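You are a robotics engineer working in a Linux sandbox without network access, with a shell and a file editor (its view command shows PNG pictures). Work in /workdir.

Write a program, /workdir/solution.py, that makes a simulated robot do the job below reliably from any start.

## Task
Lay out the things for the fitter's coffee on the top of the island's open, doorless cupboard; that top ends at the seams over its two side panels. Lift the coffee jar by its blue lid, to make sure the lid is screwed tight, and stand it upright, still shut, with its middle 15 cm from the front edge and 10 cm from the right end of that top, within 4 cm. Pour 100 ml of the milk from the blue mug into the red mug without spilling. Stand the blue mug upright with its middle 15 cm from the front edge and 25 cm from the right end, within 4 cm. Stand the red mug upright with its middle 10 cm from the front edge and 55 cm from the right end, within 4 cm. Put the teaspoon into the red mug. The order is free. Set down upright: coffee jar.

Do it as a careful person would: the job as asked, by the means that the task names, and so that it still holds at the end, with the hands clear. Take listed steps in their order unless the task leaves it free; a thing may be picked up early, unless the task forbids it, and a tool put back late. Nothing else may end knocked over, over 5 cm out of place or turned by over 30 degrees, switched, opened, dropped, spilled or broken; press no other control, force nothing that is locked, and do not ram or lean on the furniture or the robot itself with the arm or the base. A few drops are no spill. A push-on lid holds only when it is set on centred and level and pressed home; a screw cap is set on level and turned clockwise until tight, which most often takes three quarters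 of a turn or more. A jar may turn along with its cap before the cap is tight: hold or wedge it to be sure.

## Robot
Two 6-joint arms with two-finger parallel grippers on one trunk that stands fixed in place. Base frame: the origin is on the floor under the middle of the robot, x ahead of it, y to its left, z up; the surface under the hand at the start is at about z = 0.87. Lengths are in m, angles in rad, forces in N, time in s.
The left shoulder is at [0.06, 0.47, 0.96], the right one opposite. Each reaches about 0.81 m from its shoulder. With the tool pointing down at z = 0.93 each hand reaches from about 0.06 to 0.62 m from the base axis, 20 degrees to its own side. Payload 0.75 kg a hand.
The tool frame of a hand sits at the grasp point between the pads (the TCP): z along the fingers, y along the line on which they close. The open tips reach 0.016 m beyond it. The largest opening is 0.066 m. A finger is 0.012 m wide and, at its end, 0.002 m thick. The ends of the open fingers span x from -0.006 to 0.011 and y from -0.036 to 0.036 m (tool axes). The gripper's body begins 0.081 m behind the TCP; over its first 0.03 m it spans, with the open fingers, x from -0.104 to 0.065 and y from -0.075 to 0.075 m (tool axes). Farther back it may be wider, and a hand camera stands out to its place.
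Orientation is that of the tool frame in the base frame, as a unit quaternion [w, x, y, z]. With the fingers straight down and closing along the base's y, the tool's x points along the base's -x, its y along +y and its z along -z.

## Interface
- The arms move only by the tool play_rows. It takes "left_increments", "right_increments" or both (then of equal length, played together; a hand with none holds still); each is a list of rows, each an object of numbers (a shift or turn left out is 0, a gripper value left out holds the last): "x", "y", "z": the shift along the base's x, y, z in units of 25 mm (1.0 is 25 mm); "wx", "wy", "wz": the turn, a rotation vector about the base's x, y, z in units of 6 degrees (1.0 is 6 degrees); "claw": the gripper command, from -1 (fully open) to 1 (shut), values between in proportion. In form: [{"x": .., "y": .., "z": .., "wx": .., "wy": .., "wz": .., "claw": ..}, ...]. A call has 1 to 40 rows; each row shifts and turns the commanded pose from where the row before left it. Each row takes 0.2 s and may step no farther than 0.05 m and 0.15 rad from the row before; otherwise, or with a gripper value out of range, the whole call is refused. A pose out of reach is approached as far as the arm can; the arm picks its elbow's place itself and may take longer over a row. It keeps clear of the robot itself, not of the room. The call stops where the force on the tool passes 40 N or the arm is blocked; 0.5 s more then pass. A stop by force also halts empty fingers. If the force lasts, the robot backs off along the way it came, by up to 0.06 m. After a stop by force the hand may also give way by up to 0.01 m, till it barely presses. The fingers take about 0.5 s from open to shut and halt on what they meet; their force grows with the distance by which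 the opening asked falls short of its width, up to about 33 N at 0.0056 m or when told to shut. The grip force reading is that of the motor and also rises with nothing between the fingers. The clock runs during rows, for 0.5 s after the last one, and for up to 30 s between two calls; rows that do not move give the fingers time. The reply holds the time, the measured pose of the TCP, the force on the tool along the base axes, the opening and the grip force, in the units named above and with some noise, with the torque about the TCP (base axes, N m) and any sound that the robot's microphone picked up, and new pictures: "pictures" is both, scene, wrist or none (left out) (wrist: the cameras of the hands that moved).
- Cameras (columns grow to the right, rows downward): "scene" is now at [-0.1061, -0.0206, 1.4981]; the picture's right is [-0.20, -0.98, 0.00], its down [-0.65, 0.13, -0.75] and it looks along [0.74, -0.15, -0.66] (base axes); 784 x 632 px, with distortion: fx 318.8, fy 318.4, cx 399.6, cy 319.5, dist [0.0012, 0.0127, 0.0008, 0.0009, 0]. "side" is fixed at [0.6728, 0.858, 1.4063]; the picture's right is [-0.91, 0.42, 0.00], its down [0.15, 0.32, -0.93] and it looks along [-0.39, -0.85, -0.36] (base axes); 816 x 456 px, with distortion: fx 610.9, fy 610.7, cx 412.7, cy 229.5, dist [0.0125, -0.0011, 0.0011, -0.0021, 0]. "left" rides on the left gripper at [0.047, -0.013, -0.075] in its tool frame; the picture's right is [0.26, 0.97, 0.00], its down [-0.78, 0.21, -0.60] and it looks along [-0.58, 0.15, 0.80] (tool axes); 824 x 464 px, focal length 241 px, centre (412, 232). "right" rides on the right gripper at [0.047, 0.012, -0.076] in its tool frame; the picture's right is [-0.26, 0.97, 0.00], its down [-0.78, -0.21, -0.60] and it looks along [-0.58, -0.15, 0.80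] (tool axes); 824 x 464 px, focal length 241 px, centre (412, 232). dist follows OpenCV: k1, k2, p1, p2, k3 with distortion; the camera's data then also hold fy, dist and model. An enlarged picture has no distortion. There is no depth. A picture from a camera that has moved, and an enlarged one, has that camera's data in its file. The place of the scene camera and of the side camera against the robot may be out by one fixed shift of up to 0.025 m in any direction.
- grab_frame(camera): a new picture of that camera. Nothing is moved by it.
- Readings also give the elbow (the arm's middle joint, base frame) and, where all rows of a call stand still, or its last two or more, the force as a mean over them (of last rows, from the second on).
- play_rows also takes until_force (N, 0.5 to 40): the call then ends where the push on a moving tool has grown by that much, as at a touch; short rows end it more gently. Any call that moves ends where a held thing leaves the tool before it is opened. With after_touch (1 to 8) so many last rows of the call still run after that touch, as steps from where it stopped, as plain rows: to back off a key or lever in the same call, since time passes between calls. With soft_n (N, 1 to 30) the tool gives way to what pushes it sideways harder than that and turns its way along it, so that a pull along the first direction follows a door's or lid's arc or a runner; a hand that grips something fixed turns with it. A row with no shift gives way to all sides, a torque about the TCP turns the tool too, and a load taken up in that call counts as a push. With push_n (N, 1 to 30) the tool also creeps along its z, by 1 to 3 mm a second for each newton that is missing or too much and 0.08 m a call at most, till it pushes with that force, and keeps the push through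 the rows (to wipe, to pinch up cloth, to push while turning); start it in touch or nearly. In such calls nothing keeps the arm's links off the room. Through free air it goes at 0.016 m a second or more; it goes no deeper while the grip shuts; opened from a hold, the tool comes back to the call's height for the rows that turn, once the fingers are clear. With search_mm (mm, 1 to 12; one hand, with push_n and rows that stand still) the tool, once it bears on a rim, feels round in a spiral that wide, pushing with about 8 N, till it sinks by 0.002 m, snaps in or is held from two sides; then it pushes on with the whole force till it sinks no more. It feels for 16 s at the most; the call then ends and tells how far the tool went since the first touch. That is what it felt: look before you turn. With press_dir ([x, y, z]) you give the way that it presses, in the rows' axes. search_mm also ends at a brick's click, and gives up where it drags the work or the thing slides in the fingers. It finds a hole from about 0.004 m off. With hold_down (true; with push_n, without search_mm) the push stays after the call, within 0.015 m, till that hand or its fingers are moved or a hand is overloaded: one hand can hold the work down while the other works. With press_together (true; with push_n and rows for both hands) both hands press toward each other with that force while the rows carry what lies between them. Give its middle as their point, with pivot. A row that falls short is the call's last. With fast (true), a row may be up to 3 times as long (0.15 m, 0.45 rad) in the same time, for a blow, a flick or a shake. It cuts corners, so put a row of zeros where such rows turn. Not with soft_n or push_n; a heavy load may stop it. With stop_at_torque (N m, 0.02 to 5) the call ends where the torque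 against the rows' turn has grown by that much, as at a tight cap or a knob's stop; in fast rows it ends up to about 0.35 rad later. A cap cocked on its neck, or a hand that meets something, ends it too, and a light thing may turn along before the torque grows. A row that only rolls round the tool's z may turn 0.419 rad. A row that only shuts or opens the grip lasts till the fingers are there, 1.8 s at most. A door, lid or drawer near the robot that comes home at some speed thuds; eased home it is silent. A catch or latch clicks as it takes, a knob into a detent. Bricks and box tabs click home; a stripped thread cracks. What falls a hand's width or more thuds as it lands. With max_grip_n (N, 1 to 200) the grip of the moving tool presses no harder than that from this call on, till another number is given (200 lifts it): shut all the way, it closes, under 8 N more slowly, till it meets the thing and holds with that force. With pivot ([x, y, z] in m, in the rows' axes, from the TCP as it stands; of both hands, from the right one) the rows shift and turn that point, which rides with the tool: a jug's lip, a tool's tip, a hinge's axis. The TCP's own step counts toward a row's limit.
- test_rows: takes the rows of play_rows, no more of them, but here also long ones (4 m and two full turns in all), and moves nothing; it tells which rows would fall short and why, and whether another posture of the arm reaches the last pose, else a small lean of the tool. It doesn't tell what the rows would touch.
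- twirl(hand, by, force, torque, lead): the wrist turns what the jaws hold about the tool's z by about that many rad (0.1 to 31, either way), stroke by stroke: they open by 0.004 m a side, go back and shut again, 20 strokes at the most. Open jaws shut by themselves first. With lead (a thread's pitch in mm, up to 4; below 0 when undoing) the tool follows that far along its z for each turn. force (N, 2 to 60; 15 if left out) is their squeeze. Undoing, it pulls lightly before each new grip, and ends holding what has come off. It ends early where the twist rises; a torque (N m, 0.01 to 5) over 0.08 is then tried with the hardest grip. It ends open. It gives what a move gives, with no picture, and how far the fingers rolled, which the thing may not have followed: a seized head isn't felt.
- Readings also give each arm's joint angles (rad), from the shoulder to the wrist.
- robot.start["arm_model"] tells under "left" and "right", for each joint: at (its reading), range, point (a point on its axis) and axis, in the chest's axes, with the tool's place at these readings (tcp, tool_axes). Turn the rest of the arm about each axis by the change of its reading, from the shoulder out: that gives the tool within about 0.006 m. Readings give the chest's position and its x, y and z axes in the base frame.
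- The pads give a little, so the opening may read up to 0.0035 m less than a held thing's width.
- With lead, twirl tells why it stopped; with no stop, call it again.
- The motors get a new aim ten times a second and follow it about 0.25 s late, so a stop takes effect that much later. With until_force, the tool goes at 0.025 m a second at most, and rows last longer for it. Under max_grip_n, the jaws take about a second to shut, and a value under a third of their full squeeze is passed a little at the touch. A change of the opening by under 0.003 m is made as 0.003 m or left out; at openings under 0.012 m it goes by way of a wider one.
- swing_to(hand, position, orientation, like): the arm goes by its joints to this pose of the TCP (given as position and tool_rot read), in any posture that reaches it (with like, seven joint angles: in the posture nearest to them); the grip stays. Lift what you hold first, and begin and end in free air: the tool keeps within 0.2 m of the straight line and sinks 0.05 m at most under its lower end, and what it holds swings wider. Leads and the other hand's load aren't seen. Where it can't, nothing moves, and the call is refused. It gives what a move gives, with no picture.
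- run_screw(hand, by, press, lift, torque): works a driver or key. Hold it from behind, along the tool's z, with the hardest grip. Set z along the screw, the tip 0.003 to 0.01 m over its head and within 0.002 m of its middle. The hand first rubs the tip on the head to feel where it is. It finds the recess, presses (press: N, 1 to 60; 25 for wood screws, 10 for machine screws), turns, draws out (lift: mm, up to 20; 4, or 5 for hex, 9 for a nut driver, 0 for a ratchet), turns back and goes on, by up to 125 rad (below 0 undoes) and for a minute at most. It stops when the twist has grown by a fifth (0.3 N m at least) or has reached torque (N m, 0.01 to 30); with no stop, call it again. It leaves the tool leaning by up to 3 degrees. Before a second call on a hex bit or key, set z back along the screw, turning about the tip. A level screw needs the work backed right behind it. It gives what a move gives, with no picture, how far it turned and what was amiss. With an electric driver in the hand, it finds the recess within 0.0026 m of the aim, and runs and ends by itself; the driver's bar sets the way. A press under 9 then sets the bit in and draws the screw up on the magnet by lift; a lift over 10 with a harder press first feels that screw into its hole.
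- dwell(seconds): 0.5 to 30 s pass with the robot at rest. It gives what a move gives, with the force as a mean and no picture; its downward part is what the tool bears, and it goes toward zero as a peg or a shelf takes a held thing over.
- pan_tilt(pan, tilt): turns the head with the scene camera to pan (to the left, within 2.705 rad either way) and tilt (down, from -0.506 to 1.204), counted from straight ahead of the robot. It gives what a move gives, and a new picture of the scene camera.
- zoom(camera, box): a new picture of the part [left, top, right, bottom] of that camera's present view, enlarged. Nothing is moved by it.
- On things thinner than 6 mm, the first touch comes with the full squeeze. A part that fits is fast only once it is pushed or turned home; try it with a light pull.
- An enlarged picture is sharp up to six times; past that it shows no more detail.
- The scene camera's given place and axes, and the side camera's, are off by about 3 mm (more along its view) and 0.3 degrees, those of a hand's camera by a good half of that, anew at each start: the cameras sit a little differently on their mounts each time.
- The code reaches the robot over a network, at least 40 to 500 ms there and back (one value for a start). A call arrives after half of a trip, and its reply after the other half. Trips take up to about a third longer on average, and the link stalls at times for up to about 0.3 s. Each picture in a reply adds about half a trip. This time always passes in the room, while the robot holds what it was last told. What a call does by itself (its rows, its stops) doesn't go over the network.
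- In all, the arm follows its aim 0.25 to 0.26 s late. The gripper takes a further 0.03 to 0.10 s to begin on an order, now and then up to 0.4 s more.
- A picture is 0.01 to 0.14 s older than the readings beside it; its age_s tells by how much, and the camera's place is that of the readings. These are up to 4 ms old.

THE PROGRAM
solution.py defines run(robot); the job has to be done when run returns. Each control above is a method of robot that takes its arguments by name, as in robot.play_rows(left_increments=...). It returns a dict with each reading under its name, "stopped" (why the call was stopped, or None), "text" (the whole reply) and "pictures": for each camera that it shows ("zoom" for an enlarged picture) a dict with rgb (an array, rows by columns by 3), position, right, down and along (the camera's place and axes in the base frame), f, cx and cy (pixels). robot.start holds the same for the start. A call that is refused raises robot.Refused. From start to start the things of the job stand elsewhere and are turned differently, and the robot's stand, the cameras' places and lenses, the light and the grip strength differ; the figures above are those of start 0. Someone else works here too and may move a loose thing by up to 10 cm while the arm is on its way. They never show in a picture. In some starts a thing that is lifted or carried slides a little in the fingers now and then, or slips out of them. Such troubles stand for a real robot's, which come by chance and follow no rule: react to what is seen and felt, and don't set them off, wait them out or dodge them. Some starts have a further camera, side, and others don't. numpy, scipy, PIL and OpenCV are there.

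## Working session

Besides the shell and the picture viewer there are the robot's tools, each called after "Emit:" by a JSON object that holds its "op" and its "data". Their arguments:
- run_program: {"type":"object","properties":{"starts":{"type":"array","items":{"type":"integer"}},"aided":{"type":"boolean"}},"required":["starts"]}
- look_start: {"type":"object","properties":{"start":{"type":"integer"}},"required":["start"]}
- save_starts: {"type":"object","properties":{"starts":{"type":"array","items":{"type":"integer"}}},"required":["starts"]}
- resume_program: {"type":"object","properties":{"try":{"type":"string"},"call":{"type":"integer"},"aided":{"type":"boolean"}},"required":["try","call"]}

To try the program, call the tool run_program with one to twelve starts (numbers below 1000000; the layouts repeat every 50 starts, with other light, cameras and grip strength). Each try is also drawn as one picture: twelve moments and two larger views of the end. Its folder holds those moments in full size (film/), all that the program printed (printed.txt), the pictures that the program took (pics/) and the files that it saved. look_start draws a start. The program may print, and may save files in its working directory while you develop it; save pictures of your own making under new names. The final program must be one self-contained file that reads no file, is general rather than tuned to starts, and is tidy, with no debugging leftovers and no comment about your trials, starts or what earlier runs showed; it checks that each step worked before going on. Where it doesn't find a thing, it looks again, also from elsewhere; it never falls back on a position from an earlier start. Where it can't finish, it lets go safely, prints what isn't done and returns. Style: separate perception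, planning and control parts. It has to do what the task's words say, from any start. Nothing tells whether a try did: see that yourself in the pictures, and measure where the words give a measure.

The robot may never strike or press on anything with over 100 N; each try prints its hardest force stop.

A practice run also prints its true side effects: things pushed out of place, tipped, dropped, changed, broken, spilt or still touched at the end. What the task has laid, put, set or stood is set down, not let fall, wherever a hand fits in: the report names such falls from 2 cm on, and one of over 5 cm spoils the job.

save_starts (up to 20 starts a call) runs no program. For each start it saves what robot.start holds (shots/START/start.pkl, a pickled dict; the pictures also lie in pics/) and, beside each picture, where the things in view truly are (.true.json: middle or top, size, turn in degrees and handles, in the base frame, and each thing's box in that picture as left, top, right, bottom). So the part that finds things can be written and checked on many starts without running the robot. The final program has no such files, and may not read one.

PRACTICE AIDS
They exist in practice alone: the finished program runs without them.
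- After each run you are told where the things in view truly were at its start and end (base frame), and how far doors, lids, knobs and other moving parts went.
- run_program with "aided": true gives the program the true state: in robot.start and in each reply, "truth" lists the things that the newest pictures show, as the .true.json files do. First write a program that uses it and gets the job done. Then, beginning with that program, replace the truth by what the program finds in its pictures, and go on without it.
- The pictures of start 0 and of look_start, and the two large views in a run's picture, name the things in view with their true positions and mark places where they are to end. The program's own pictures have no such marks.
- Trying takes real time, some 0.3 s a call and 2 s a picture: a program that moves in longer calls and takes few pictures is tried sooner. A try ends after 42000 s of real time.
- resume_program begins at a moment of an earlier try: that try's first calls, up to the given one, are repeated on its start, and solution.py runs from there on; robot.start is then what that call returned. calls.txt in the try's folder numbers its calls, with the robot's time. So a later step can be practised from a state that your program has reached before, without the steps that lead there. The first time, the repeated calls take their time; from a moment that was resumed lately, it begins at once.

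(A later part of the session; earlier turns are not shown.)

```bash
cd /workdir && ls runs | tail -5 && ls runs/012_start1 && cat runs/012_start1/log.txt | head -150
```

```text
010_start6
010_start7
010_start9
011_start1
012_start1
calls.txt
film
film.png
log.txt
pics
printed.txt
solution.py
[4 t11] top [ 228. -410.  870.] 0.0 dz -3.0 mounts [array([-2.8, -0.7,  0.4]), array([3.2, 0.2, 0.2])]
[5 t11] survey coffee[242 164]0 blue[184 571]110 red[200 431]-170 teaspoon[ 63 324]178
[6 t11] level 48.5 plain 0.85 ml 159
[6 t11] PLAN right coffee jar Put lean 9 az -15 end [150. 100.]
[9 t18]  sight 0.97 off [-20.8  18.8   2.1] slant [ 2.3 -0.5  0. ] head 0
[11 t22]  sight 0.97 off [-22.7  19.2   2.1] slant [ 3.8 -0.8  0. ] head 0
[14 t25]  sight 0.99 off [-22.9  17.7   2.8] slant [ 5.  -0.7  0. ] head 0
[21 t33]  hold 0.99 w 64.4 moved [-5.1 -0.4 -0.9] [-0.5 -0.2  0.1] ([0.453, -0.237, 0.968], 102.0, 1)
[23 t36]  hold 1.00 w 64.4 moved [-0.2  0.1 -0. ] [ 0.3  0.5 -0.1] ([0.359, -0.301, 0.968], 103.0, 1)
[25 t38]  hold 1.00 w 64.4 moved [ 0.1 -0.1  0.1] [-0.5 -0.3  0.1] ([0.36, -0.3, 1.02], 103.0, 1)
[27 t40]  locate True 0.77 off [-22.4  17.9   2.8] slant [ 5.9 -1.1 -0. ] tilt 1.4
[29 t44]  touch exp 8.0 went 6.5 calls 1
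[34 t51] survey blue[184 571]110 red[200 430]-170 teaspoon[ 63 324]177 coffee[150 100]0
[34 t51] PLAN left red mug Put lean 10 az -125 end [ 93.3 536.6]
[37 t59] RECOVER None False 0.0659 fit 0.07 pic 16
[39 t67] survey blue[184 571]110 red[200 430]-170 teaspoon[ 63 324]177 coffee[150 100]0
[39 t67] PLAN left red mug Put lean 10 az -125 end [ 93.3 536.6]
[42 t74] RECOVER None False 0.0659 fit 0.10 pic 19
[44 t82] survey blue[184 571]110 red[200 431]-170 teaspoon[ 63 324]177 coffee[150 100]0
[44 t82] PLAN left red mug Put lean 10 az -125 end [ 93.3 536.6]
[47 t89] RECOVER None False 0.0659 fit 0.07 pic 22
[49 t97] survey blue[184 571]110 red[200 431]-170 teaspoon[ 63 324]177 coffee[150 100]0
[49 t97] PLAN left red mug Put lean 10 az -125 end [ 93.3 536.6]
[52 t104] RECOVER None False 0.0659 fit 0.07 pic 25
[54 t112] survey blue[184 571]110 red[200 430]-170 teaspoon[ 63 324]177 coffee[150 100]0
[54 t112] PLAN left red mug Put lean 10 az -125 end [ 93.3 536.6]
[57 t120]  sight 0.53 off [-27.2  15.8   3.4] slant [-2.4 -3.   0. ] head -170
[60 t123]  sight 0.51 off [-26.   14.4   1.5] slant [-2.4 -3.3  0. ] head -170
[65 t130]  hold 0.44 w 4.0 moved [ 1.9  2.5 -2.2] [ 2.2 -1.3 -0.4] 
[67 t135]  hold 0.44 w 4.0 moved [ 0.3  0.9 -0.2] [ 0.2 -0.2 -0. ] 
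[68 t135]  locate True 0.73 off [-10.5  12.   -2.7] slant [-1.4  3.3 -0.1] tilt 6.0
[70 t139]  touch exp 12.3 went 9.2 calls 1
[77 t152] survey blue[186 570]110 teaspoon[ 63 324]177 coffee[150 100]0 red[ 97 539]70
[77 t152] PLAN left blue mug Pour lean 0 az -115 end 70.0
[80 t158]  sight 0.93 off [-18.4   8.3   1.2] slant [-0.1 -0.1 -0.1] head 110
[83 t162]  sight 0.98 off [-18.6   8.2   1.1] slant [-0.1 -0.2 -0.1] head 110
[89 t169]  hold 0.85 w 4.3 moved [-1.2 -0.3  2.2] [ 1.7  0.7 -0. ] 
[91 t175]  hold 0.84 w 4.3 moved [ 0.  -0.  -0.1] [-0.  -0.1 -0. ] 
[92 t175]  locate True 0.68 off [-15.9   9.8  -3.8] slant [ 0.2 -0.6  0.1] tilt 39.7
[94 t177]  locate True 0.67 off [-15.5  10.   -4.5] slant [ 0.1 -0.5  0.1] tilt 39.0
[96 t182]  FULL want 71.4 read 71.9 seen 70.9 q 0.74 d [-1.  -0.9  0.4] [([0.302, 0.085, 1.006], -10.0, 71), ([0.313, 0.154, 0.917], 69.0, 0)]
[99 t189]  hold 0.74 w 4.3 moved [-0.2 -0.1 -0.1] [-0.   0.2  0. ] 
[100 t189]  locate True 0.50 off [-15.1  10.9  -5.1] slant [ 0.2 -0.1  0.1] tilt 1.0
[102 t192]  touch exp 6.8 went 1.1 calls 1
[107 t203] level 31.0 plain 0.79 ml 92
[108 t203] level 34.2 plain 0.01 ml 105
[109 t203] survey teaspoon[ 63 323]177 coffee[150  99]-0 red[ 98 538]70 blue[213 513]-20
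[109 t203] PLAN right teaspoon Dip lean 0 az 180 end [45. 74.]
[112 t211]  sight 0.72 off [-24.4  19.4  -1.1] slant [ 5.9 -1.1 -0. ] head 177
[116 t216]  sight 0.69 off [-23.5  21.1  -4.4] slant [ 5.9 -1.1 -0. ] head 175
[121 t223]  touch exp 12.0 went 3.2 calls 1
[124 t227]  hold 0.69 w 8.3 moved [0. 0. 0.] [0. 0. 0.] ([0.274, -0.077, 0.897], 177.0, 1)
[125 t232]  hold 0.69 w 8.3 moved [0. 0. 0.] [0. 0. 0.] ([0.324, 0.162, 1.048], -141.0, 78)
[129 t234]  ABOVE spoon believed [ 336.1  138.8 1059.7] 74 red [325.6 128.4 870. ] ([0.326, 0.162, 1.054], -141.0, 79) [([0.438, 0.106, 0.917], -20.0, 0), ([0.313, 0.154, 0.917], 69.0, 0)]
[135 t250] survey coffee[150  99]-0 red[ 98 538]70 blue[213 513]-20
[135 t250] PLAN left blue mug Put lean 0 az 110 end [ 72. 390.]
[138 t257] RECOVER None False 0.0659 fit 0.07 pic 56
[140 t263] survey coffee[150  99]0 red[ 98 538]70 blue[213 513]-20
[140 t263] PLAN left blue mug Put lean 0 az 110 end [ 72. 390.]
[143 t270] RECOVER None False 0.0659 fit 0.07 pic 59
[145 t277] survey coffee[150  99]0 red[ 97 538]65 blue[213 513]-20
[145 t277] PLAN left blue mug Put lean 0 az 110 end [ 72. 390.]
[148 t284] RECOVER None False 0.0659 fit 0.09 pic 62
[150 t290] survey coffee[150  99]0 red[ 98 538]65 blue[213 513]-20
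[150 t290] PLAN left blue mug Put lean 0 az 110 end [ 72. 390.]
[153 t297] RECOVER None False 0.0659 fit 0.08 pic 65
[155 t304] survey coffee[150  99]-0 red[ 98 538]65 blue[213 513]-20
[155 t304] PLAN left blue mug Put lean 0 az 110 end [ 72. 390.]
[158 t310] RECOVER None False 0.0659 fit 0.09 pic 68
[160 t317] survey coffee[150  99]0 red[ 98 538]70 blue[213 513]-20
[160 t317] PLAN left blue mug Put lean 0 az 110 end [ 72. 390.]
[163 t324] RECOVER None False 0.0659 fit 0.08 pic 71
[165 t330] survey coffee[150  99]-0 red[ 98 538]70 blue[213 513]-20
[165 t330] PLAN left blue mug Put lean 0 az 110 end [ 72. 390.]
[168 t337] RECOVER None False 0.0659 fit 0.07 pic 74
[170 t344] survey coffee[150  99]-0 red[ 98 538]70 blue[213 513]-20
[170 t344] PLAN left blue mug Put lean 0 az 110 end [ 72. 390.]
[173 t351] RECOVER None False 0.0659 fit 0.07 pic 77
[175 t357] survey coffee[150  99]-0 red[ 98 538]65 blue[213 513]-20
[175 t357] PLAN left blue mug Put lean 0 az 110 end [ 72. 390.]
[178 t364] RECOVER None False 0.0659 fit 0.08 pic 80
[180 t371] survey coffee[150  99]-0 red[ 98 538]65 blue[213 513]-20
[180 t371] PLAN left blue mug Put lean 0 az 110 end [ 72. 390.]
[183 t378] RECOVER None False 0.0659 fit 0.09 pic 83
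[185 t384] survey coffee[150  99]-0 red[ 97 538]65 blue[213 513]-20
[185 t384] PLAN left blue mug Put lean 0 az 110 end [ 72. 390.]
[188 t391] RECOVER None False 0.0659 fit 0.07 pic 86
[190 t398] survey coffee[150  99]0 red[ 98 538]65 blue[213 513]-20
[190 t398] PLAN left blue mug Put lean 0 az 110 end [ 72. 390.]
[193 t405] RECOVER None False 0.0659 fit 0.08 pic 89
[195 t411] survey coffee[150  99]-0 red[ 98 538]70 blue[213 513]-20
[195 t411] PLAN left blue mug Put lean 0 az 110 end [ 72. 390.]
[198 t418] RECOVER None False 0.0659 fit 0.09 pic 92
[200 t424] survey coffee[150  99]0 red[ 98 538]65 blue[213 513]-20
[200 t424] PLAN left blue mug Put lean 0 az 110 end [ 72. 390.]
[203 t431] RECOVER None False 0.0659 fit 0.07 pic 95
[205 t438] survey coffee[150  99]-0 red[ 98 538]70 blue[213 513]-20
[205 t438] PLAN left blue mug Put lean 0 az 110 end [ 72. 390.]
[208 t444] RECOVER None False 0.0659 fit 0.08 pic 98
[210 t451] survey coffee[150  99]0 red[ 98 538]65 blue[213 513]-20
[210 t451] PLAN left blue mug Put lean 0 az 110 end [ 72. 390.]
[213 t458] RECOVER None False 0.0659 fit 0.09 pic 101
[215 t464] survey coffee[150  99]-0 red[ 98 538]70 blue[213 513]-20
[215 t464] PLAN left blue mug Put lean 0 az 110 end [ 72. 390.]
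[218 t471] RECOVER None False 0.0659 fit 0.08 pic 104
[220 t478] survey coffee[150  99]-0 red[ 98 538]65 blue[213 513]-20
[220 t478] PLAN left blue mug Put lean 0 az 110 end [ 72. 390.]
[223 t485] RECOVER None False 0.0659 fit 0.08 pic 107
[225 t491] survey coffee[150  99]0 red[ 98 538]65 blue[213 513]-20
[225 t491] PLAN left blue mug Put lean 0 az 110 end [ 72. 390.]
[228 t498] RECOVER None False 0.0659 fit 0.09 pic 110
[230 t504] survey coffee[150  99]-0 red[ 97 539]65 blue[213 513]-20
[230 t504] PLAN left blue mug Put lean 0 az 110 end [ 72. 390.]
[233 t511] RECOVER None False 0.0659 fit 0.08 pic 113
[235 t518] survey coffee[150  99]0 red[ 98 538]65 blue[213 513]-20
[235 t518] PLAN left blue mug Put lean 0 az 110 end [ 72. 390.]
[238 t525] RECOVER None False 0.0659 fit 0.09 pic 116
[240 t531] survey coffee[150  99]0 red[ 98 538]70 blue[213 513]-20
```

```bash
cd /workdir && wc dev/src/*.py && cat dev/src/a_head.py dev/src/b_see.py
```

```text
  215   967  7452 dev/src/a_head.py
  373  2466 19664 dev/src/b_see.py
  536  3129 26395 dev/src/c_plan.py
  139   686  6516 dev/src/d_arm.py
  399  1943 18887 dev/src/e_job.py
   72   560  5128 dev/src/z_debug.py
 1734  9751 84042 total
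"""Lay out the fitter's coffee: jar, two mugs, 100 ml of milk and a teaspoon.

The program looks at the top, plans the next open step, carries it out and looks again,
until a last look shows everything in its place.

Lengths are in m, angles in rad, volumes in ml. A pose is a 4 x 4 matrix in the base frame.
A thing's pose has its origin in the middle of its foot, z up its axis and x toward a mug's
handle or the spoon's bowl.
"""
import functools
import itertools
from dataclasses import dataclass, field, replace

import cv2
import numpy as np
from scipy import ndimage, optimize, spatial
from scipy.spatial.transform import Rotation

# ======================================================================================
# Geometry
# ======================================================================================

X, Y, Z = np.eye(3)
deg = np.radians


def unit(v):
    v = np.asarray(v, float)
    return v / np.linalg.norm(v, axis=-1, keepdims=True)


def norm(v):
    return np.linalg.norm(v, axis=-1)


def wrap(angle):
    return (angle + np.pi) % (2 * np.pi) - np.pi


def xyz(x, y, z):
    return np.stack(np.broadcast_arrays(x, y, z), -1).astype(float)


def spin(vector):
    """Rotation matrices of rotation vectors."""
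    vector = np.asarray(vector, float)
    return Rotation.from_rotvec(vector.reshape(-1, 3)).as_matrix().reshape(vector.shape + (3,))


def about(axis, angle):
    return spin(np.multiply.outer(angle, axis))


def pose(position=(0, 0, 0), axes=np.eye(3)):
    position, axes = np.asarray(position, float), np.asarray(axes, float)
    matrix = np.zeros(np.broadcast_shapes(position.shape[:-1], axes.shape[:-2]) + (4, 4))
    matrix[..., :3, :3], matrix[..., :3, 3], matrix[..., 3, 3] = axes, position, 1
    return matrix


def place(p):
    return p[..., :3, 3]


def axes_of(p):
    return p[..., :3, :3]


def heading(p):
    return np.arctan2(p[..., 1, 0], p[..., 0, 0])


def tilt_of(p):
    return np.arccos(np.clip(p[..., 2, 2], -1, 1))


def shifted(p, by):
    return pose(place(p) + by, axes_of(p))


def turned(p, rotation, centre):
    return pose(centre + (rotation @ (place(p) - centre)[..., None])[..., 0], rotation @ axes_of(p))


def carried(p, points):
    """Points given in the frame of p, in the frame that p is given in."""
    return np.asarray(points, float) @ np.swapaxes(axes_of(p), -1, -2) + (
        place(p) if p.ndim == 2 else place(p)[..., None, :])


def turn_between(a, b):
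    return Rotation.from_matrix(axes_of(b) @ np.swapaxes(axes_of(a), -1, -2)).as_rotvec()


def swing(a, b):
    """The shortest rotation that takes direction a to direction b."""
    normal = np.cross(a, b)
    return spin(normal / (norm(normal) + 1e-12) * np.arctan2(norm(normal), np.dot(a, b)))


def line(a, b, step=0.02, turn=0.1):
    """Evenly spaced poses from a (left out) to b."""
    shift, rotation = place(b) - place(a), turn_between(a, b)
    count = max(1, int(np.ceil(max(norm(shift) / step, norm(rotation) / turn))))
    share = np.arange(1, count + 1)[:, None] / count
    return pose(place(a) + share * shift, spin(share * rotation) @ axes_of(a))


def circle(radius, height, angles=np.linspace(0, 2 * np.pi, 96, endpoint=False)):
    return xyz(radius * np.cos(angles), radius * np.sin(angles), height)


def grid(xs, ys, z=0.0):
    return xyz(np.asarray(xs)[:, None], np.asarray(ys)[None, :], z)


# ======================================================================================
# The job and its things
# ======================================================================================

TABLE = 0.87
TOP_DEPTH, TOP_WIDTH, PANEL = 0.28, 0.65, 0.018
JAR, BLUE, RED, SPOON = "coffee jar", "blue mug", "red mug", "teaspoon"
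MUGS = (BLUE, RED)
GOALS = {JAR: (0.15, 0.10), BLUE: (0.15, 0.25), RED: (0.10, 0.55)}  # from front edge, right end
MILK = 100.0

MUG_HEIGHT, MUG_RADIUS, MUG_WALL = 0.0955, 0.0398, 0.0038
MUG_FLOOR = 0.006
LID_FOOT, LID_TOP = 0.140, 0.166
HANDLE = np.array([[0.048, 0, 0.078], [0.057, 0, 0.078], [0.066, 0, 0.071], [0.071, 0, 0.058],
                   [0.067, 0, 0.043], [0.058, 0, 0.033], [0.048, 0, 0.028]])
# Along the spoon: distance from its middle, half width, height.
SPOON_LINES = np.array([[-0.070, 0.0020, 0.003], [-0.066, 0.0044, 0.003], [-0.045, 0.0044, 0.007],
                        [-0.015, 0.0031, 0.012], [0.005, 0.0021, 0.012], [0.021, 0.0021, 0.009],
                        [0.027, 0.0085, 0.008], [0.035, 0.0130, 0.008], [0.045, 0.0145, 0.008],
                        [0.055, 0.0128, 0.008], [0.064, 0.0085, 0.008], [0.070, 0.0025, 0.008]])


def rounded(radius, height, size, start, end):
    return [(radius + size * np.cos(a), height + size * np.sin(a))
            for a in deg(np.linspace(start, end, 4))]


@dataclass(frozen=True)
class Kind:
    """What is known of a thing before it is seen."""
    mass: float
    posts: list             # upright cylinders that contain it: x, radius, height
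    colour: str = None      # of the round part by which it is found
    profile: list = None    # of that part: radius, height
    lip: tuple = None       # the ring where the colour ends at a mug's mouth


MUG_PROFILE = (rounded(0.0326, 0.0052, 0.0052, -90, 0)
               + rounded(MUG_RADIUS - 0.002, MUG_HEIGHT - 0.002, 0.002, 0, 90))
MUG_POSTS = [(0, 0.040, MUG_HEIGHT), (0.048, 0.012, 0.086), (0.066, 0.012, 0.084)]
KINDS = {
    JAR: Kind(0.45, [(0, 0.040, 0.135), (0, 0.033, LID_TOP)], "blue",
              [(0.0327, LID_FOOT)] + rounded(0.0297, LID_TOP - 0.0024, 0.0024, 0, 90)),
    BLUE: Kind(0.42, MUG_POSTS, "blue", MUG_PROFILE, (0.0382, 0.0951)),
    RED: Kind(0.32, MUG_POSTS, "red", MUG_PROFILE, (0.0362, 0.0945)),
    SPOON: Kind(0.03, [(x, 0.007, 0.012) for x in (-0.063, -0.042, -0.021, 0, 0.02)]
                + [(0.037, 0.015, 0.012), (0.055, 0.015, 0.012)]),
}


def middle_of(name):
    """A thing's middle in its own frame; a mug's is drawn a little toward its handle."""
    return 0.0095 * X * (name in MUGS)


def bore(height):
    """A mug's inner radius at that height."""
    return MUG_RADIUS - MUG_WALL - 0.021 * (MUG_HEIGHT - height)


def mug_holds(level, tilt=0.0):
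    """The milk in a tilted mug whose surface meets the low side of the wall at that height."""
    heights = np.linspace(MUG_FLOOR, level, 200)
    radius = bore(heights)
    dry = np.clip((bore(level) - (level - heights) / max(np.tan(tilt), 1e-6)) / radius, -1, 1)
    areas = radius ** 2 * (np.arccos(dry) - dry * np.sqrt(1 - dry ** 2))
    return 1e6 * areas.mean() * max(level - MUG_FLOOR, 0)


def brim_tilt(volume):
    """The tilt at which that much milk just reaches the lip."""
    tilts = deg(np.arange(90, 0, -1.0))
    return np.interp(volume, [mug_holds(MUG_HEIGHT, t) for t in tilts], tilts)


@dataclass
class World:
    """The top (origin at its front right corner, x to the back, y to the left) and the things."""
    top: np.ndarray
    things: dict = field(default_factory=dict)

    def goal(self, name):
        return carried(self.top, GOALS[name] + (0,))

    def miss(self, name):
        return norm((carried(self.things[name], middle_of(name)) - self.goal(name))[:2])

    def on_top(self, points):
        return carried(np.linalg.inv(self.top), points)

    def without(self, *names):
        return World(self.top, {n: p for n, p in self.things.items() if n not in names})


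class Trouble(Exception):
    """A step did not work out; it may be tried again after a new look."""


# ======================================================================================
# Perception
# ======================================================================================

# Corners of an open finger in the tool frame, for the finger on the side of +y.
FINGER = np.array([[x, 0.0331 + y, z] for z, xs, ys in (
    (0.016, (-0.0017, 0.0082), (0.0, 0.0021)),
    (-0.020, (-0.0146, 0.0150), (0.0035, 0.0190))) for x in xs for y in ys])


class View:
    """A picture with its camera."""

    def __init__(self, picture):
        self.rgb = np.asarray(picture["rgb"], np.float32)
        self.size = np.array(self.rgb.shape[1::-1])
        u, _, vt = np.linalg.svd(np.c_[picture["right"], picture["down"], picture["along"]])
        self.camera = pose(picture["position"], u @ vt)
        self.focal = np.array([picture["f"], picture.get("fy", picture["f"])])
        self.centre = np.array([picture["cx"], picture["cy"]]) - 0.5
        self.distortion = picture.get("dist")
        self.hidden = np.zeros(self.rgb.shape[:2], np.float32)
        self.tints = {}

    def project(self, points):
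        local = (points - place(self.camera)) @ axes_of(self.camera)
        flat = np.clip(local[..., :2] / np.maximum(local[..., 2:], 1e-3), -3, 3)
        if self.distortion is not None:
            k1, k2, p1, p2, k3 = self.distortion
            x, y = flat[..., 0], flat[..., 1]
            r = x * x + y * y
            gain = 1 + k1 * r + k2 * r ** 2 + k3 * r ** 3
            flat = np.stack([x * gain + 2 * p1 * x * y + p2 * (r + 2 * x * x),
                             y * gain + p1 * (r + 2 * y * y) + 2 * p2 * x * y], -1)
        return flat * self.focal + self.centre

    def scale(self, point):
        """Pixels to the metre at that point."""
        return self.focal[0] / max(0.02, (point - place(self.camera)) @ self.camera[:3, 2])

    def box(self, points):
        """The part of the picture that holds these points, as zoom takes it."""
        pixels = self.project(np.reshape(points, (-1, 3)))
        low = np.clip(pixels.min(0), 0, self.size - 40)
        return [int(v) for v in np.r_[low, np.clip(pixels.max(0), low + 40, self.size)]]

    @staticmethod
    def sample(image, pixels, outside=0.0):
        rows = pixels.astype(np.float32).reshape(-1, pixels.shape[-2], 2)
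        values = cv2.remap(image, rows, None, cv2.INTER_LINEAR, borderValue=(outside,) * 3)
        return values.reshape(pixels.shape[:-1] + image.shape[2:])

    def shows(self, pixels):
        inside = np.all((pixels > 3) & (pixels < self.size - 4), -1)
        return inside & (self.sample(self.hidden, pixels) < 0.5)

    def silhouette(self, points, margin=0):
        mask = np.zeros(self.hidden.shape, np.float32)
        hull = cv2.convexHull(np.round(self.project(points)).astype(np.int32))
        cv2.fillConvexPoly(mask, hull, 1)
        if margin:
            cv2.polylines(mask, [hull], True, 1, 2 * int(np.ceil(margin)))
        return mask

    def tint(self, colour):
        if colour not in self.tints:
            r, g, b = np.moveaxis(cv2.GaussianBlur(self.rgb, (0, 0), 0.8), 2, 0)
            self.tints[colour] = (b - r if colour == "blue" else r - 2 * g + 0.6 * b) / (r + g + b + 40)
        return self.tints[colour]

    def painted(self, colour):
        """1 where the picture has that colour, 0 where not."""
        return np.clip((self.tint(colour) - (0.06 if colour == "blue" else 0.10)) / 0.08, 0, 1)


def find_mount(view, mount):
    """Where a hand's camera truly sits in the tool frame, from the outline of the open fingers."""
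    grey, position = view.rgb.mean(2), place(mount).copy()

    def pixels_from(camera, points):
        view.camera = pose(camera, axes_of(mount))
        return view.project(points)

    for reach in (14, 10, 6, 4, 3, 3):
        points, normals = [], []
        for corners in (FINGER, FINGER * [1, -1, 1]):
            pixels = pixels_from(position, corners)
            hull = cv2.convexHull(pixels.astype(np.float32), returnPoints=False)[:, 0]
            for i, j in np.sort(np.c_[hull, np.roll(hull, -1)]):
                side = pixels[j] - pixels[i]
                if i < 4 and norm(side) > 9:
                    normal = unit([side[1], -side[0]])
                    shares = np.linspace(0.2, 0.8, 10) if j < 4 else np.linspace(0.06, 0.5, 10)
                    points += list(corners[i] + shares[:, None] * (corners[j] - corners[i]))
                    normals += [normal * np.sign(normal @ (pixels[i] - pixels.mean(0)))] * 10
        points, normals = np.array(points), np.array(normals)
        pixels, steps = pixels_from(position, points), np.arange(-reach - 2, reach + 2.1, 0.5)
        profile = view.sample(grey, pixels[:, None] + steps[:, None] * normals[:, None])
        rise = ndimage.gaussian_filter1d(profile, 1.5, axis=1, order=1) * (abs(steps) <= reach)
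        offsets = peak_centre(rise, steps, steps[np.argmax(rise / (profile + 10), 1)], 2.1)
        slopes = np.stack([((pixels_from(position + 1e-5 * e, points) - pixels) * normals).sum(1) / 1e-5
                           for e in np.eye(3)], 1)
        position = position + robust_step(slopes, offsets, np.clip(rise.max(1) / 8, 0, 1), 0.15 * reach,
                                          place(mount) - position, np.full(3, 0.003))
    return pose(position, axes_of(mount))


def peak_centre(strength, steps, near, width):
    strength = strength * (abs(steps - near[:, None]) <= width)
    strength = np.maximum(strength - 0.5 * strength.max(1, keepdims=True), 0)
    return (strength * steps).sum(1) / (strength.sum(1) + 1e-9)


def robust_step(slopes, offsets, weights, tolerance, prior, prior_sd):
    """Least squares that disregards offsets much farther off than the tolerance."""
    step = np.zeros(slopes.shape[1])
    for k in range(8):
        w = weights / (1 + ((offsets - slopes @ step) / (tolerance * (1 + 3 * 0.5 ** k))) ** 2) ** 2
        step = np.linalg.solve(slopes.T @ (w[:, None] * slopes) + np.diag(prior_sd ** -2.0),
                               slopes.T @ (w * offsets) + prior * prior_sd ** -2.0)
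    return step


# ---- The top -------------------------------------------------------------------------

def find_top(view):
    """The top's pose from its front edge and the brown edges of its side panels, or None."""
    step = 0.002
    xs, ys = np.arange(0.10, 0.56, step), np.arange(-0.62, 0.46, step)
    width, panel = round(TOP_WIDTH / step), round(PANEL / step)

    def front_edge(yaw):
        """The board's face is a band a little darker than the top, with the dark opening below it."""
        frame = pose(TABLE * Z, about(Z, yaw))
        flat = view.sample(view.rgb, view.project(carried(frame, grid(xs, ys))))
        rise = ndimage.gaussian_filter1d(np.log(flat.sum(2) + 30), 0.8, axis=0, order=1)
        rise = ndimage.uniform_filter1d(np.clip(rise, -0.3, 0.3), width, axis=1)
        edge = (rise[:-5] + 0.7 * rise[5:])[:-70].max(1)
        return edge.max(), np.argmax(edge) + 5, frame, flat

    plainness, front, frame, flat = max(map(front_edge, deg(np.arange(-6, 6.1, 0.5))), key=lambda e: e[0])
    band = flat[front + 4:front + 60]
    brown = np.median((band[..., 0] - band[..., 1]) / (band.sum(2) + 30), 0)
    strip = ndimage.uniform_filter1d(brown, panel)
    half, rights = panel // 2 + 1, np.arange(2 * panel, len(ys) - width - 2 * panel)
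    right = (np.minimum(strip[rights - half], strip[rights + half])
             - np.maximum(strip[rights - half - panel], strip[rights + half + panel]))
    left = strip[rights + width - half] - strip[rights + width - half - panel]
    score = np.minimum(right, 0.025) + 0.5 * np.clip(left, 0, 0.015)
    if plainness < 0.06 or score.max() < 0.01:
        return None
    return frame @ pose((xs[front], ys[rights[np.argmax(score)]], 0))


# ---- Mugs and lid --------------------------------------------------------------------

def skin(kind):
    return np.vstack([circle(*ring) for ring in kind.profile])


def head_of(name):
    """The middle of a thing's upper face, in its own frame."""
    return Z * KINDS[name].profile[-1][1] if name != SPOON else Z * 0.008


def search_round(view, kind, feet):
    """The few feet, of those given, at which an upright thing of this kind best explains the colours."""
    (_, low), (_, high) = kind.profile[0], kind.profile[-1]
    radius = max(r for r, _ in kind.profile)
    toward = place(view.camera) - feet
    facing = np.arctan2(toward[:, 1], toward[:, 0])[:, None]
    side = np.arccos(np.clip(radius / norm(toward[:, :2]), 0, 0.95))[:, None]
    paint = view.painted(kind.colour)

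    def share(*rings):
        pixels = view.project(feet[:, None] + np.concatenate([circle(*r) for r in rings], 1))
        shown = view.shows(pixels)
        return (view.sample(paint, pixels) * shown).sum(1) / (shown.sum(1) + 3)

    wall, whole = facing + side * np.linspace(-0.8, 0.8, 7), facing + deg(np.arange(0, 360, 30))
    heights = low + (high - low) * np.array([0.15, 0.4, 0.65, 0.85])
    inside = [(radius - 0.002, h, wall) for h in heights]
    outside = [(radius + 0.008, h, facing + side * np.array([-1, 1])) for h in heights]
    outside += [(radius + 0.004, low - 0.005, wall), (radius + 0.008, high, np.pi + wall)]
    (outside if kind.lip else inside).append((radius - 0.011, high, whole))
    score, found = share(*inside) - share(*outside), []
    while len(found) < 4 and score.max() > 0.2:
        found.append(feet[np.argmax(score)])
        score[norm(feet - found[-1]) < 0.03] = 0
    return found


def find_round(view, kind, feet, tilt_sd, height_sd):
    """The best fitting pose of a thing that stands near one of these feet, and how well it fits."""
    best = (None, 0.0)
    for foot in search_round(view, kind, feet):
        best = max(best, fit_round(view, kind, pose(foot), tilt_sd, height_sd), key=lambda fit: fit[1])
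        if best[1] > 0.6:
            break
    return best


def spaced(view, loop, count):
    """Points evenly spread in the picture along a closed loop, with their outward normals there."""
    loop = np.vstack([loop, loop[:1]])
    pixels = view.project(loop)
    sides = np.diff(pixels, axis=0)
    lengths = norm(sides) + 1e-9
    reached = np.r_[0, np.cumsum(lengths)]
    wanted = (np.arange(count) + 0.5) / count * reached[-1]
    i = np.clip(np.searchsorted(reached, wanted) - 1, 0, len(lengths) - 1)
    points = loop[i] + ((wanted - reached[i]) / lengths[i])[:, None] * (loop[i + 1] - loop[i])
    normals = np.c_[sides[i, 1], -sides[i, 0]] / lengths[i, None]
    return points, normals * np.sign(np.sum(normals * (view.project(points) - pixels.mean(0))))


def outline(view, kind, p):
    """Points where the thing's colour ends, with normals that point out of the colour."""
    surface = carried(p, skin(kind))
    hull = cv2.convexHull(view.project(surface).astype(np.float32), returnPoints=False)[:, 0]
    points, normals = spaced(view, surface[hull], 160)
    if kind.lip and (place(view.camera) - place(p)) @ p[:3, 2] > kind.lip[1] + 0.02:
        lip, outward = spaced(view, carried(p, circle(*kind.lip)), 80)
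        points, normals = np.vstack([points, lip]), np.vstack([normals, -outward])
    return points, normals


def colour_edges(view, colour, pixels, normals, reach):
    """How far along each normal the colour ends, and how plainly."""
    steps = np.arange(-reach - 2, reach + 2.1, 0.5)
    rays = pixels[:, None] + steps[:, None] * normals[:, None]
    beside = 1.5 * np.c_[-normals[:, 1], normals[:, 0]][:, None]
    tint, rgb = (sum(view.sample(image, rays + k * beside) for k in (-1, 0, 1)) / 3
                 for image in (view.tint(colour), view.rgb))
    fall = -2 * ndimage.gaussian_filter1d(tint, 2, axis=1, order=1)
    best = np.argmax(fall * np.exp(-0.5 * (steps / (0.8 * reach)) ** 2) * (abs(steps) <= reach), 1)
    strength = fall[np.arange(len(best)), best]
    change = norm(ndimage.gaussian_filter1d(rgb, 1.5, axis=1, order=1))
    return peak_centre(change, steps, steps[best], 1.6), (strength > 0.008) * np.clip(strength / 0.025, 0, 1)


def fit_round(view, kind, guess, tilt_sd=0.1, height_sd=0.03):
    """The pose that lays the outline on the picture's edges, and the share of it that fits."""
    p, middle = guess, Z * (kind.profile[0][1] + kind.profile[-1][1]) / 2
    for reach in (0.015, 0.012, 0.008, 0.006, 0.005, 0.003, 0.002, 0.002, 0.0012, 0.0012):
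        centre = carried(p, middle)
        points, normals = outline(view, kind, p)
        pixels, scale = view.project(points), view.scale(centre)
        offsets, weights = colour_edges(view, kind.colour, pixels, normals, np.clip(reach * scale, 2.5, 90))
        shown = view.shows(pixels)
        motions = list(np.eye(3)) + [np.cross(p[:3, k], points - centre) for k in (0, 1)]
        slopes = np.stack([((view.project(points + 1e-5 * m) - pixels) * normals).sum(1) / 1e-5
                           for m in motions], 1)
        prior = np.r_[carried(guess, middle) - centre, np.cross(p[:3, 2], guess[:3, 2]) @ p[:3, :2]]
        tolerance = max(0.2 * reach * scale, 0.3)
        step = robust_step(slopes, offsets, weights * shown / (4 * tolerance) ** 2, tolerance, prior,
                           np.array([0.03, 0.03, height_sd, tilt_sd, tilt_sd]))
        p = shifted(turned(p, spin(p[:3, :2] @ step[3:]), centre), step[:3])
    fits = shown & (weights > 0.2) & (abs(offsets - slopes @ step) < max(0.0006 * scale, 0.7))
    return p, fits.sum() / max(shown.sum(), 0.7 * len(shown))


def handle_votes(view, name, p):
    """For every 5 degrees of heading, how well a handle pointing that way suits the picture."""
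    kind = KINDS[name]
    frames = p @ pose(axes=about(Z, deg(np.arange(0, 360, 5.0)) - heading(p)))
    loop = np.vstack([HANDLE, HANDLE + 0.004 * unit(HANDLE - (0.045, 0, 0.055))])
    pixels = view.project(carried(frames, loop))
    body = view.silhouette(carried(p, skin(kind)), 0.001 * view.scale(place(p)))
    clear = view.sample(body, pixels) < 0.5
    votes = clear * (1.5 * view.sample(view.painted(kind.colour), pixels) - 0.5)
    # Against its own mug a handle shows only by its shading.
    light = cv2.GaussianBlur(np.log(view.rgb.sum(2) + 30), (0, 0), 1.0)
    on, left, right = (view.sample(light, view.project(carried(frames, loop + y * Y)))
                       for y in (0, 0.010, -0.010))
    in_front = ~clear & (frames[:, :3, 0] @ (place(view.camera) - place(p)) > 0)[:, None]
    votes += in_front * (0.6 * np.clip((on - np.maximum(left, right)) / 0.15, 0, 1) - 0.15)
    return (votes * view.shows(pixels)).sum(1)


def with_handle(p, votes):
    best = deg(5.0 * np.argmax(ndimage.gaussian_filter1d(votes, 1, mode="wrap")))
    return p @ pose(axes=about(Z, best - heading(p)))


def milk_level(view, p):
    """The height of the line on the far inner wall below which it is lighter, and its plainness."""
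    eye = carried(np.linalg.inv(p), place(view.camera))
    heights = np.arange(0.075, MUG_FLOOR + 0.004, -0.00025)[:, None]
    wall = circle(bore(heights), heights, np.arctan2(-eye[1], -eye[0]) + deg(np.arange(-100, 101.0)))
    at_mouth = wall + (eye - wall) * ((MUG_HEIGHT - heights) / (eye[2] - heights))[..., None]
    pixels = view.project(carried(p, wall))
    shown = (norm(at_mouth[..., :2]) < bore(MUG_HEIGHT) - 0.0012) & view.shows(pixels)
    shown = ndimage.minimum_filter1d(shown, 9, axis=0)
    light = np.log(view.sample(view.rgb, pixels).mean(2) + 5)
    rise = np.clip(ndimage.gaussian_filter1d(light, 2, axis=0, order=1) / 0.02, -1, 1)
    rise = (rise * shown).sum(1) / (shown.sum(1) + 20)
    plainness = rise - 0.5 * ndimage.median_filter(rise, 41, mode="nearest")
    return heights[np.argmax(plainness), 0], plainness.max()


# ---- The spoon -----------------------------------------------------------------------

def spoon_points():
    """Points on the spoon and just beside it, with weights that sum to 1 and to -1."""
    xs = np.arange(-0.068, 0.069, 0.002)
    half, height = (np.interp(xs, SPOON_LINES[:, 0], SPOON_LINES[:, k]) for k in (1, 2))
    on = np.vstack([xyz(xs, k * np.maximum(half - 0.001, 0), height) for k in (-1, -0.5, 0, 0.5, 1)])
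    beside = np.vstack([xyz(xs, k * (half + gap), height) for k in (-1, 1) for gap in (0.003, 0.006)]
                       + [xyz(x, np.linspace(-0.003, 0.003, 8), 0.005) for x in (-0.076, -0.073, 0.073, 0.076)])
    return np.vstack([on, beside]), np.r_[np.full(len(on), 1 / len(on)), np.full(len(beside), -1 / len(beside))]


def metal(view, scale):
    """1 where the picture has the sharp lights and darks of polished steel, 0 on plain wood."""
    light = np.log(view.rgb.sum(2) + 30)
    shrink = min(1.0, 500 / scale)
    small = cv2.resize(light, None, fx=shrink, fy=shrink, interpolation=cv2.INTER_AREA)
    ground = cv2.resize(ndimage.median_filter(small, max(5, int(0.05 * scale * shrink))), tuple(view.size))
    contrast = np.clip((abs(cv2.GaussianBlur(light, (0, 0), 0.6) - ground) - 0.1) / 0.3, 0, 1)
    size = 2 * int(0.0015 * scale + 0.5) + 1
    return cv2.morphologyEx(contrast, cv2.MORPH_CLOSE, np.ones((size, size)))


def find_spoon(view, world, near=None, within=0.03):
    """The spoon lying on the top, anywhere or near a pose, and how well it fits."""
    points, weights = spoon_points()
    image = metal(view, view.scale(place(near) if near is not None else carried(world.top, (0.1, 0.3, 0))))
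    valid = view.silhouette(carried(world.top, grid((0.003, TOP_DEPTH - 0.003), (-0.1, TOP_WIDTH - 0.004))
                                    .reshape(-1, 3))) * (1 - view.hidden)
    for name, p in world.without(SPOON).things.items():
        for x, radius, height in KINDS[name].posts:
            post = np.vstack([circle(radius + 0.002, h) for h in (0, height)]) + x * X
            valid *= 1 - view.silhouette(carried(p, post))
    image = (image * valid + 0.15 * (1 - valid)).astype(np.float32)

    step, reach = 0.002, 42
    if near is None:
        frame, yaws = world.top, deg(np.arange(0, 360, 4.0))
        xs, ys = np.arange(-0.02, TOP_DEPTH + 0.02, step), np.arange(-0.05, TOP_WIDTH + 0.05, step)
    else:
        frame, yaws = near, deg(np.arange(-20, 21, 4.0))
        xs = ys = np.arange(-within, within, step)
    flat = view.sample(image, view.project(carried(frame, grid(
        xs[0] + step * np.arange(-reach, len(xs) + reach), ys[0] + step * np.arange(-reach, len(ys) + reach), 0.008))))
    best = (-1.0, None)
    for yaw in yaws:
        cells = np.round((points @ about(Z, yaw).T)[:, :2] / step).astype(int) + reach
        template = np.zeros((2 * reach + 1,) * 2, np.float32)
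        np.add.at(template, tuple(cells.T), weights)
        match = cv2.matchTemplate(flat, template, cv2.TM_CCORR)
        i, j = np.unravel_index(np.argmax(match), match.shape)
        if match[i, j] > best[0]:
            best = (match[i, j], frame @ pose((xs[i], ys[j], 0), about(Z, yaw)))
    return refine_spoon(view, image, best[1], free_height=near is not None)


def refine_spoon(view, image, start, free_height):
    points, weights = spoon_points()
    image = cv2.GaussianBlur(image, (0, 0), max(0.5, 0.0008 * view.scale(place(start))))
    ray = place(view.camera) - place(start)

    def posed(v):
        return shifted(start @ pose((v[0], v[1], 0), about(Z, v[2] / 0.07)), free_height * v[3] * ray / ray[2])

    def misfit(v):
        return (v[3] / 0.05) ** 2 - view.sample(image, view.project(carried(posed(v), points))) @ weights

    result = optimize.minimize(misfit, np.zeros(4), method="Nelder-Mead", options=dict(
        initial_simplex=np.vstack([np.zeros(4), np.diag([0.003, 0.002, 0.002, 0.008])]), xatol=1e-4, fatol=1e-4))
    return posed(result.x), -result.fun
```

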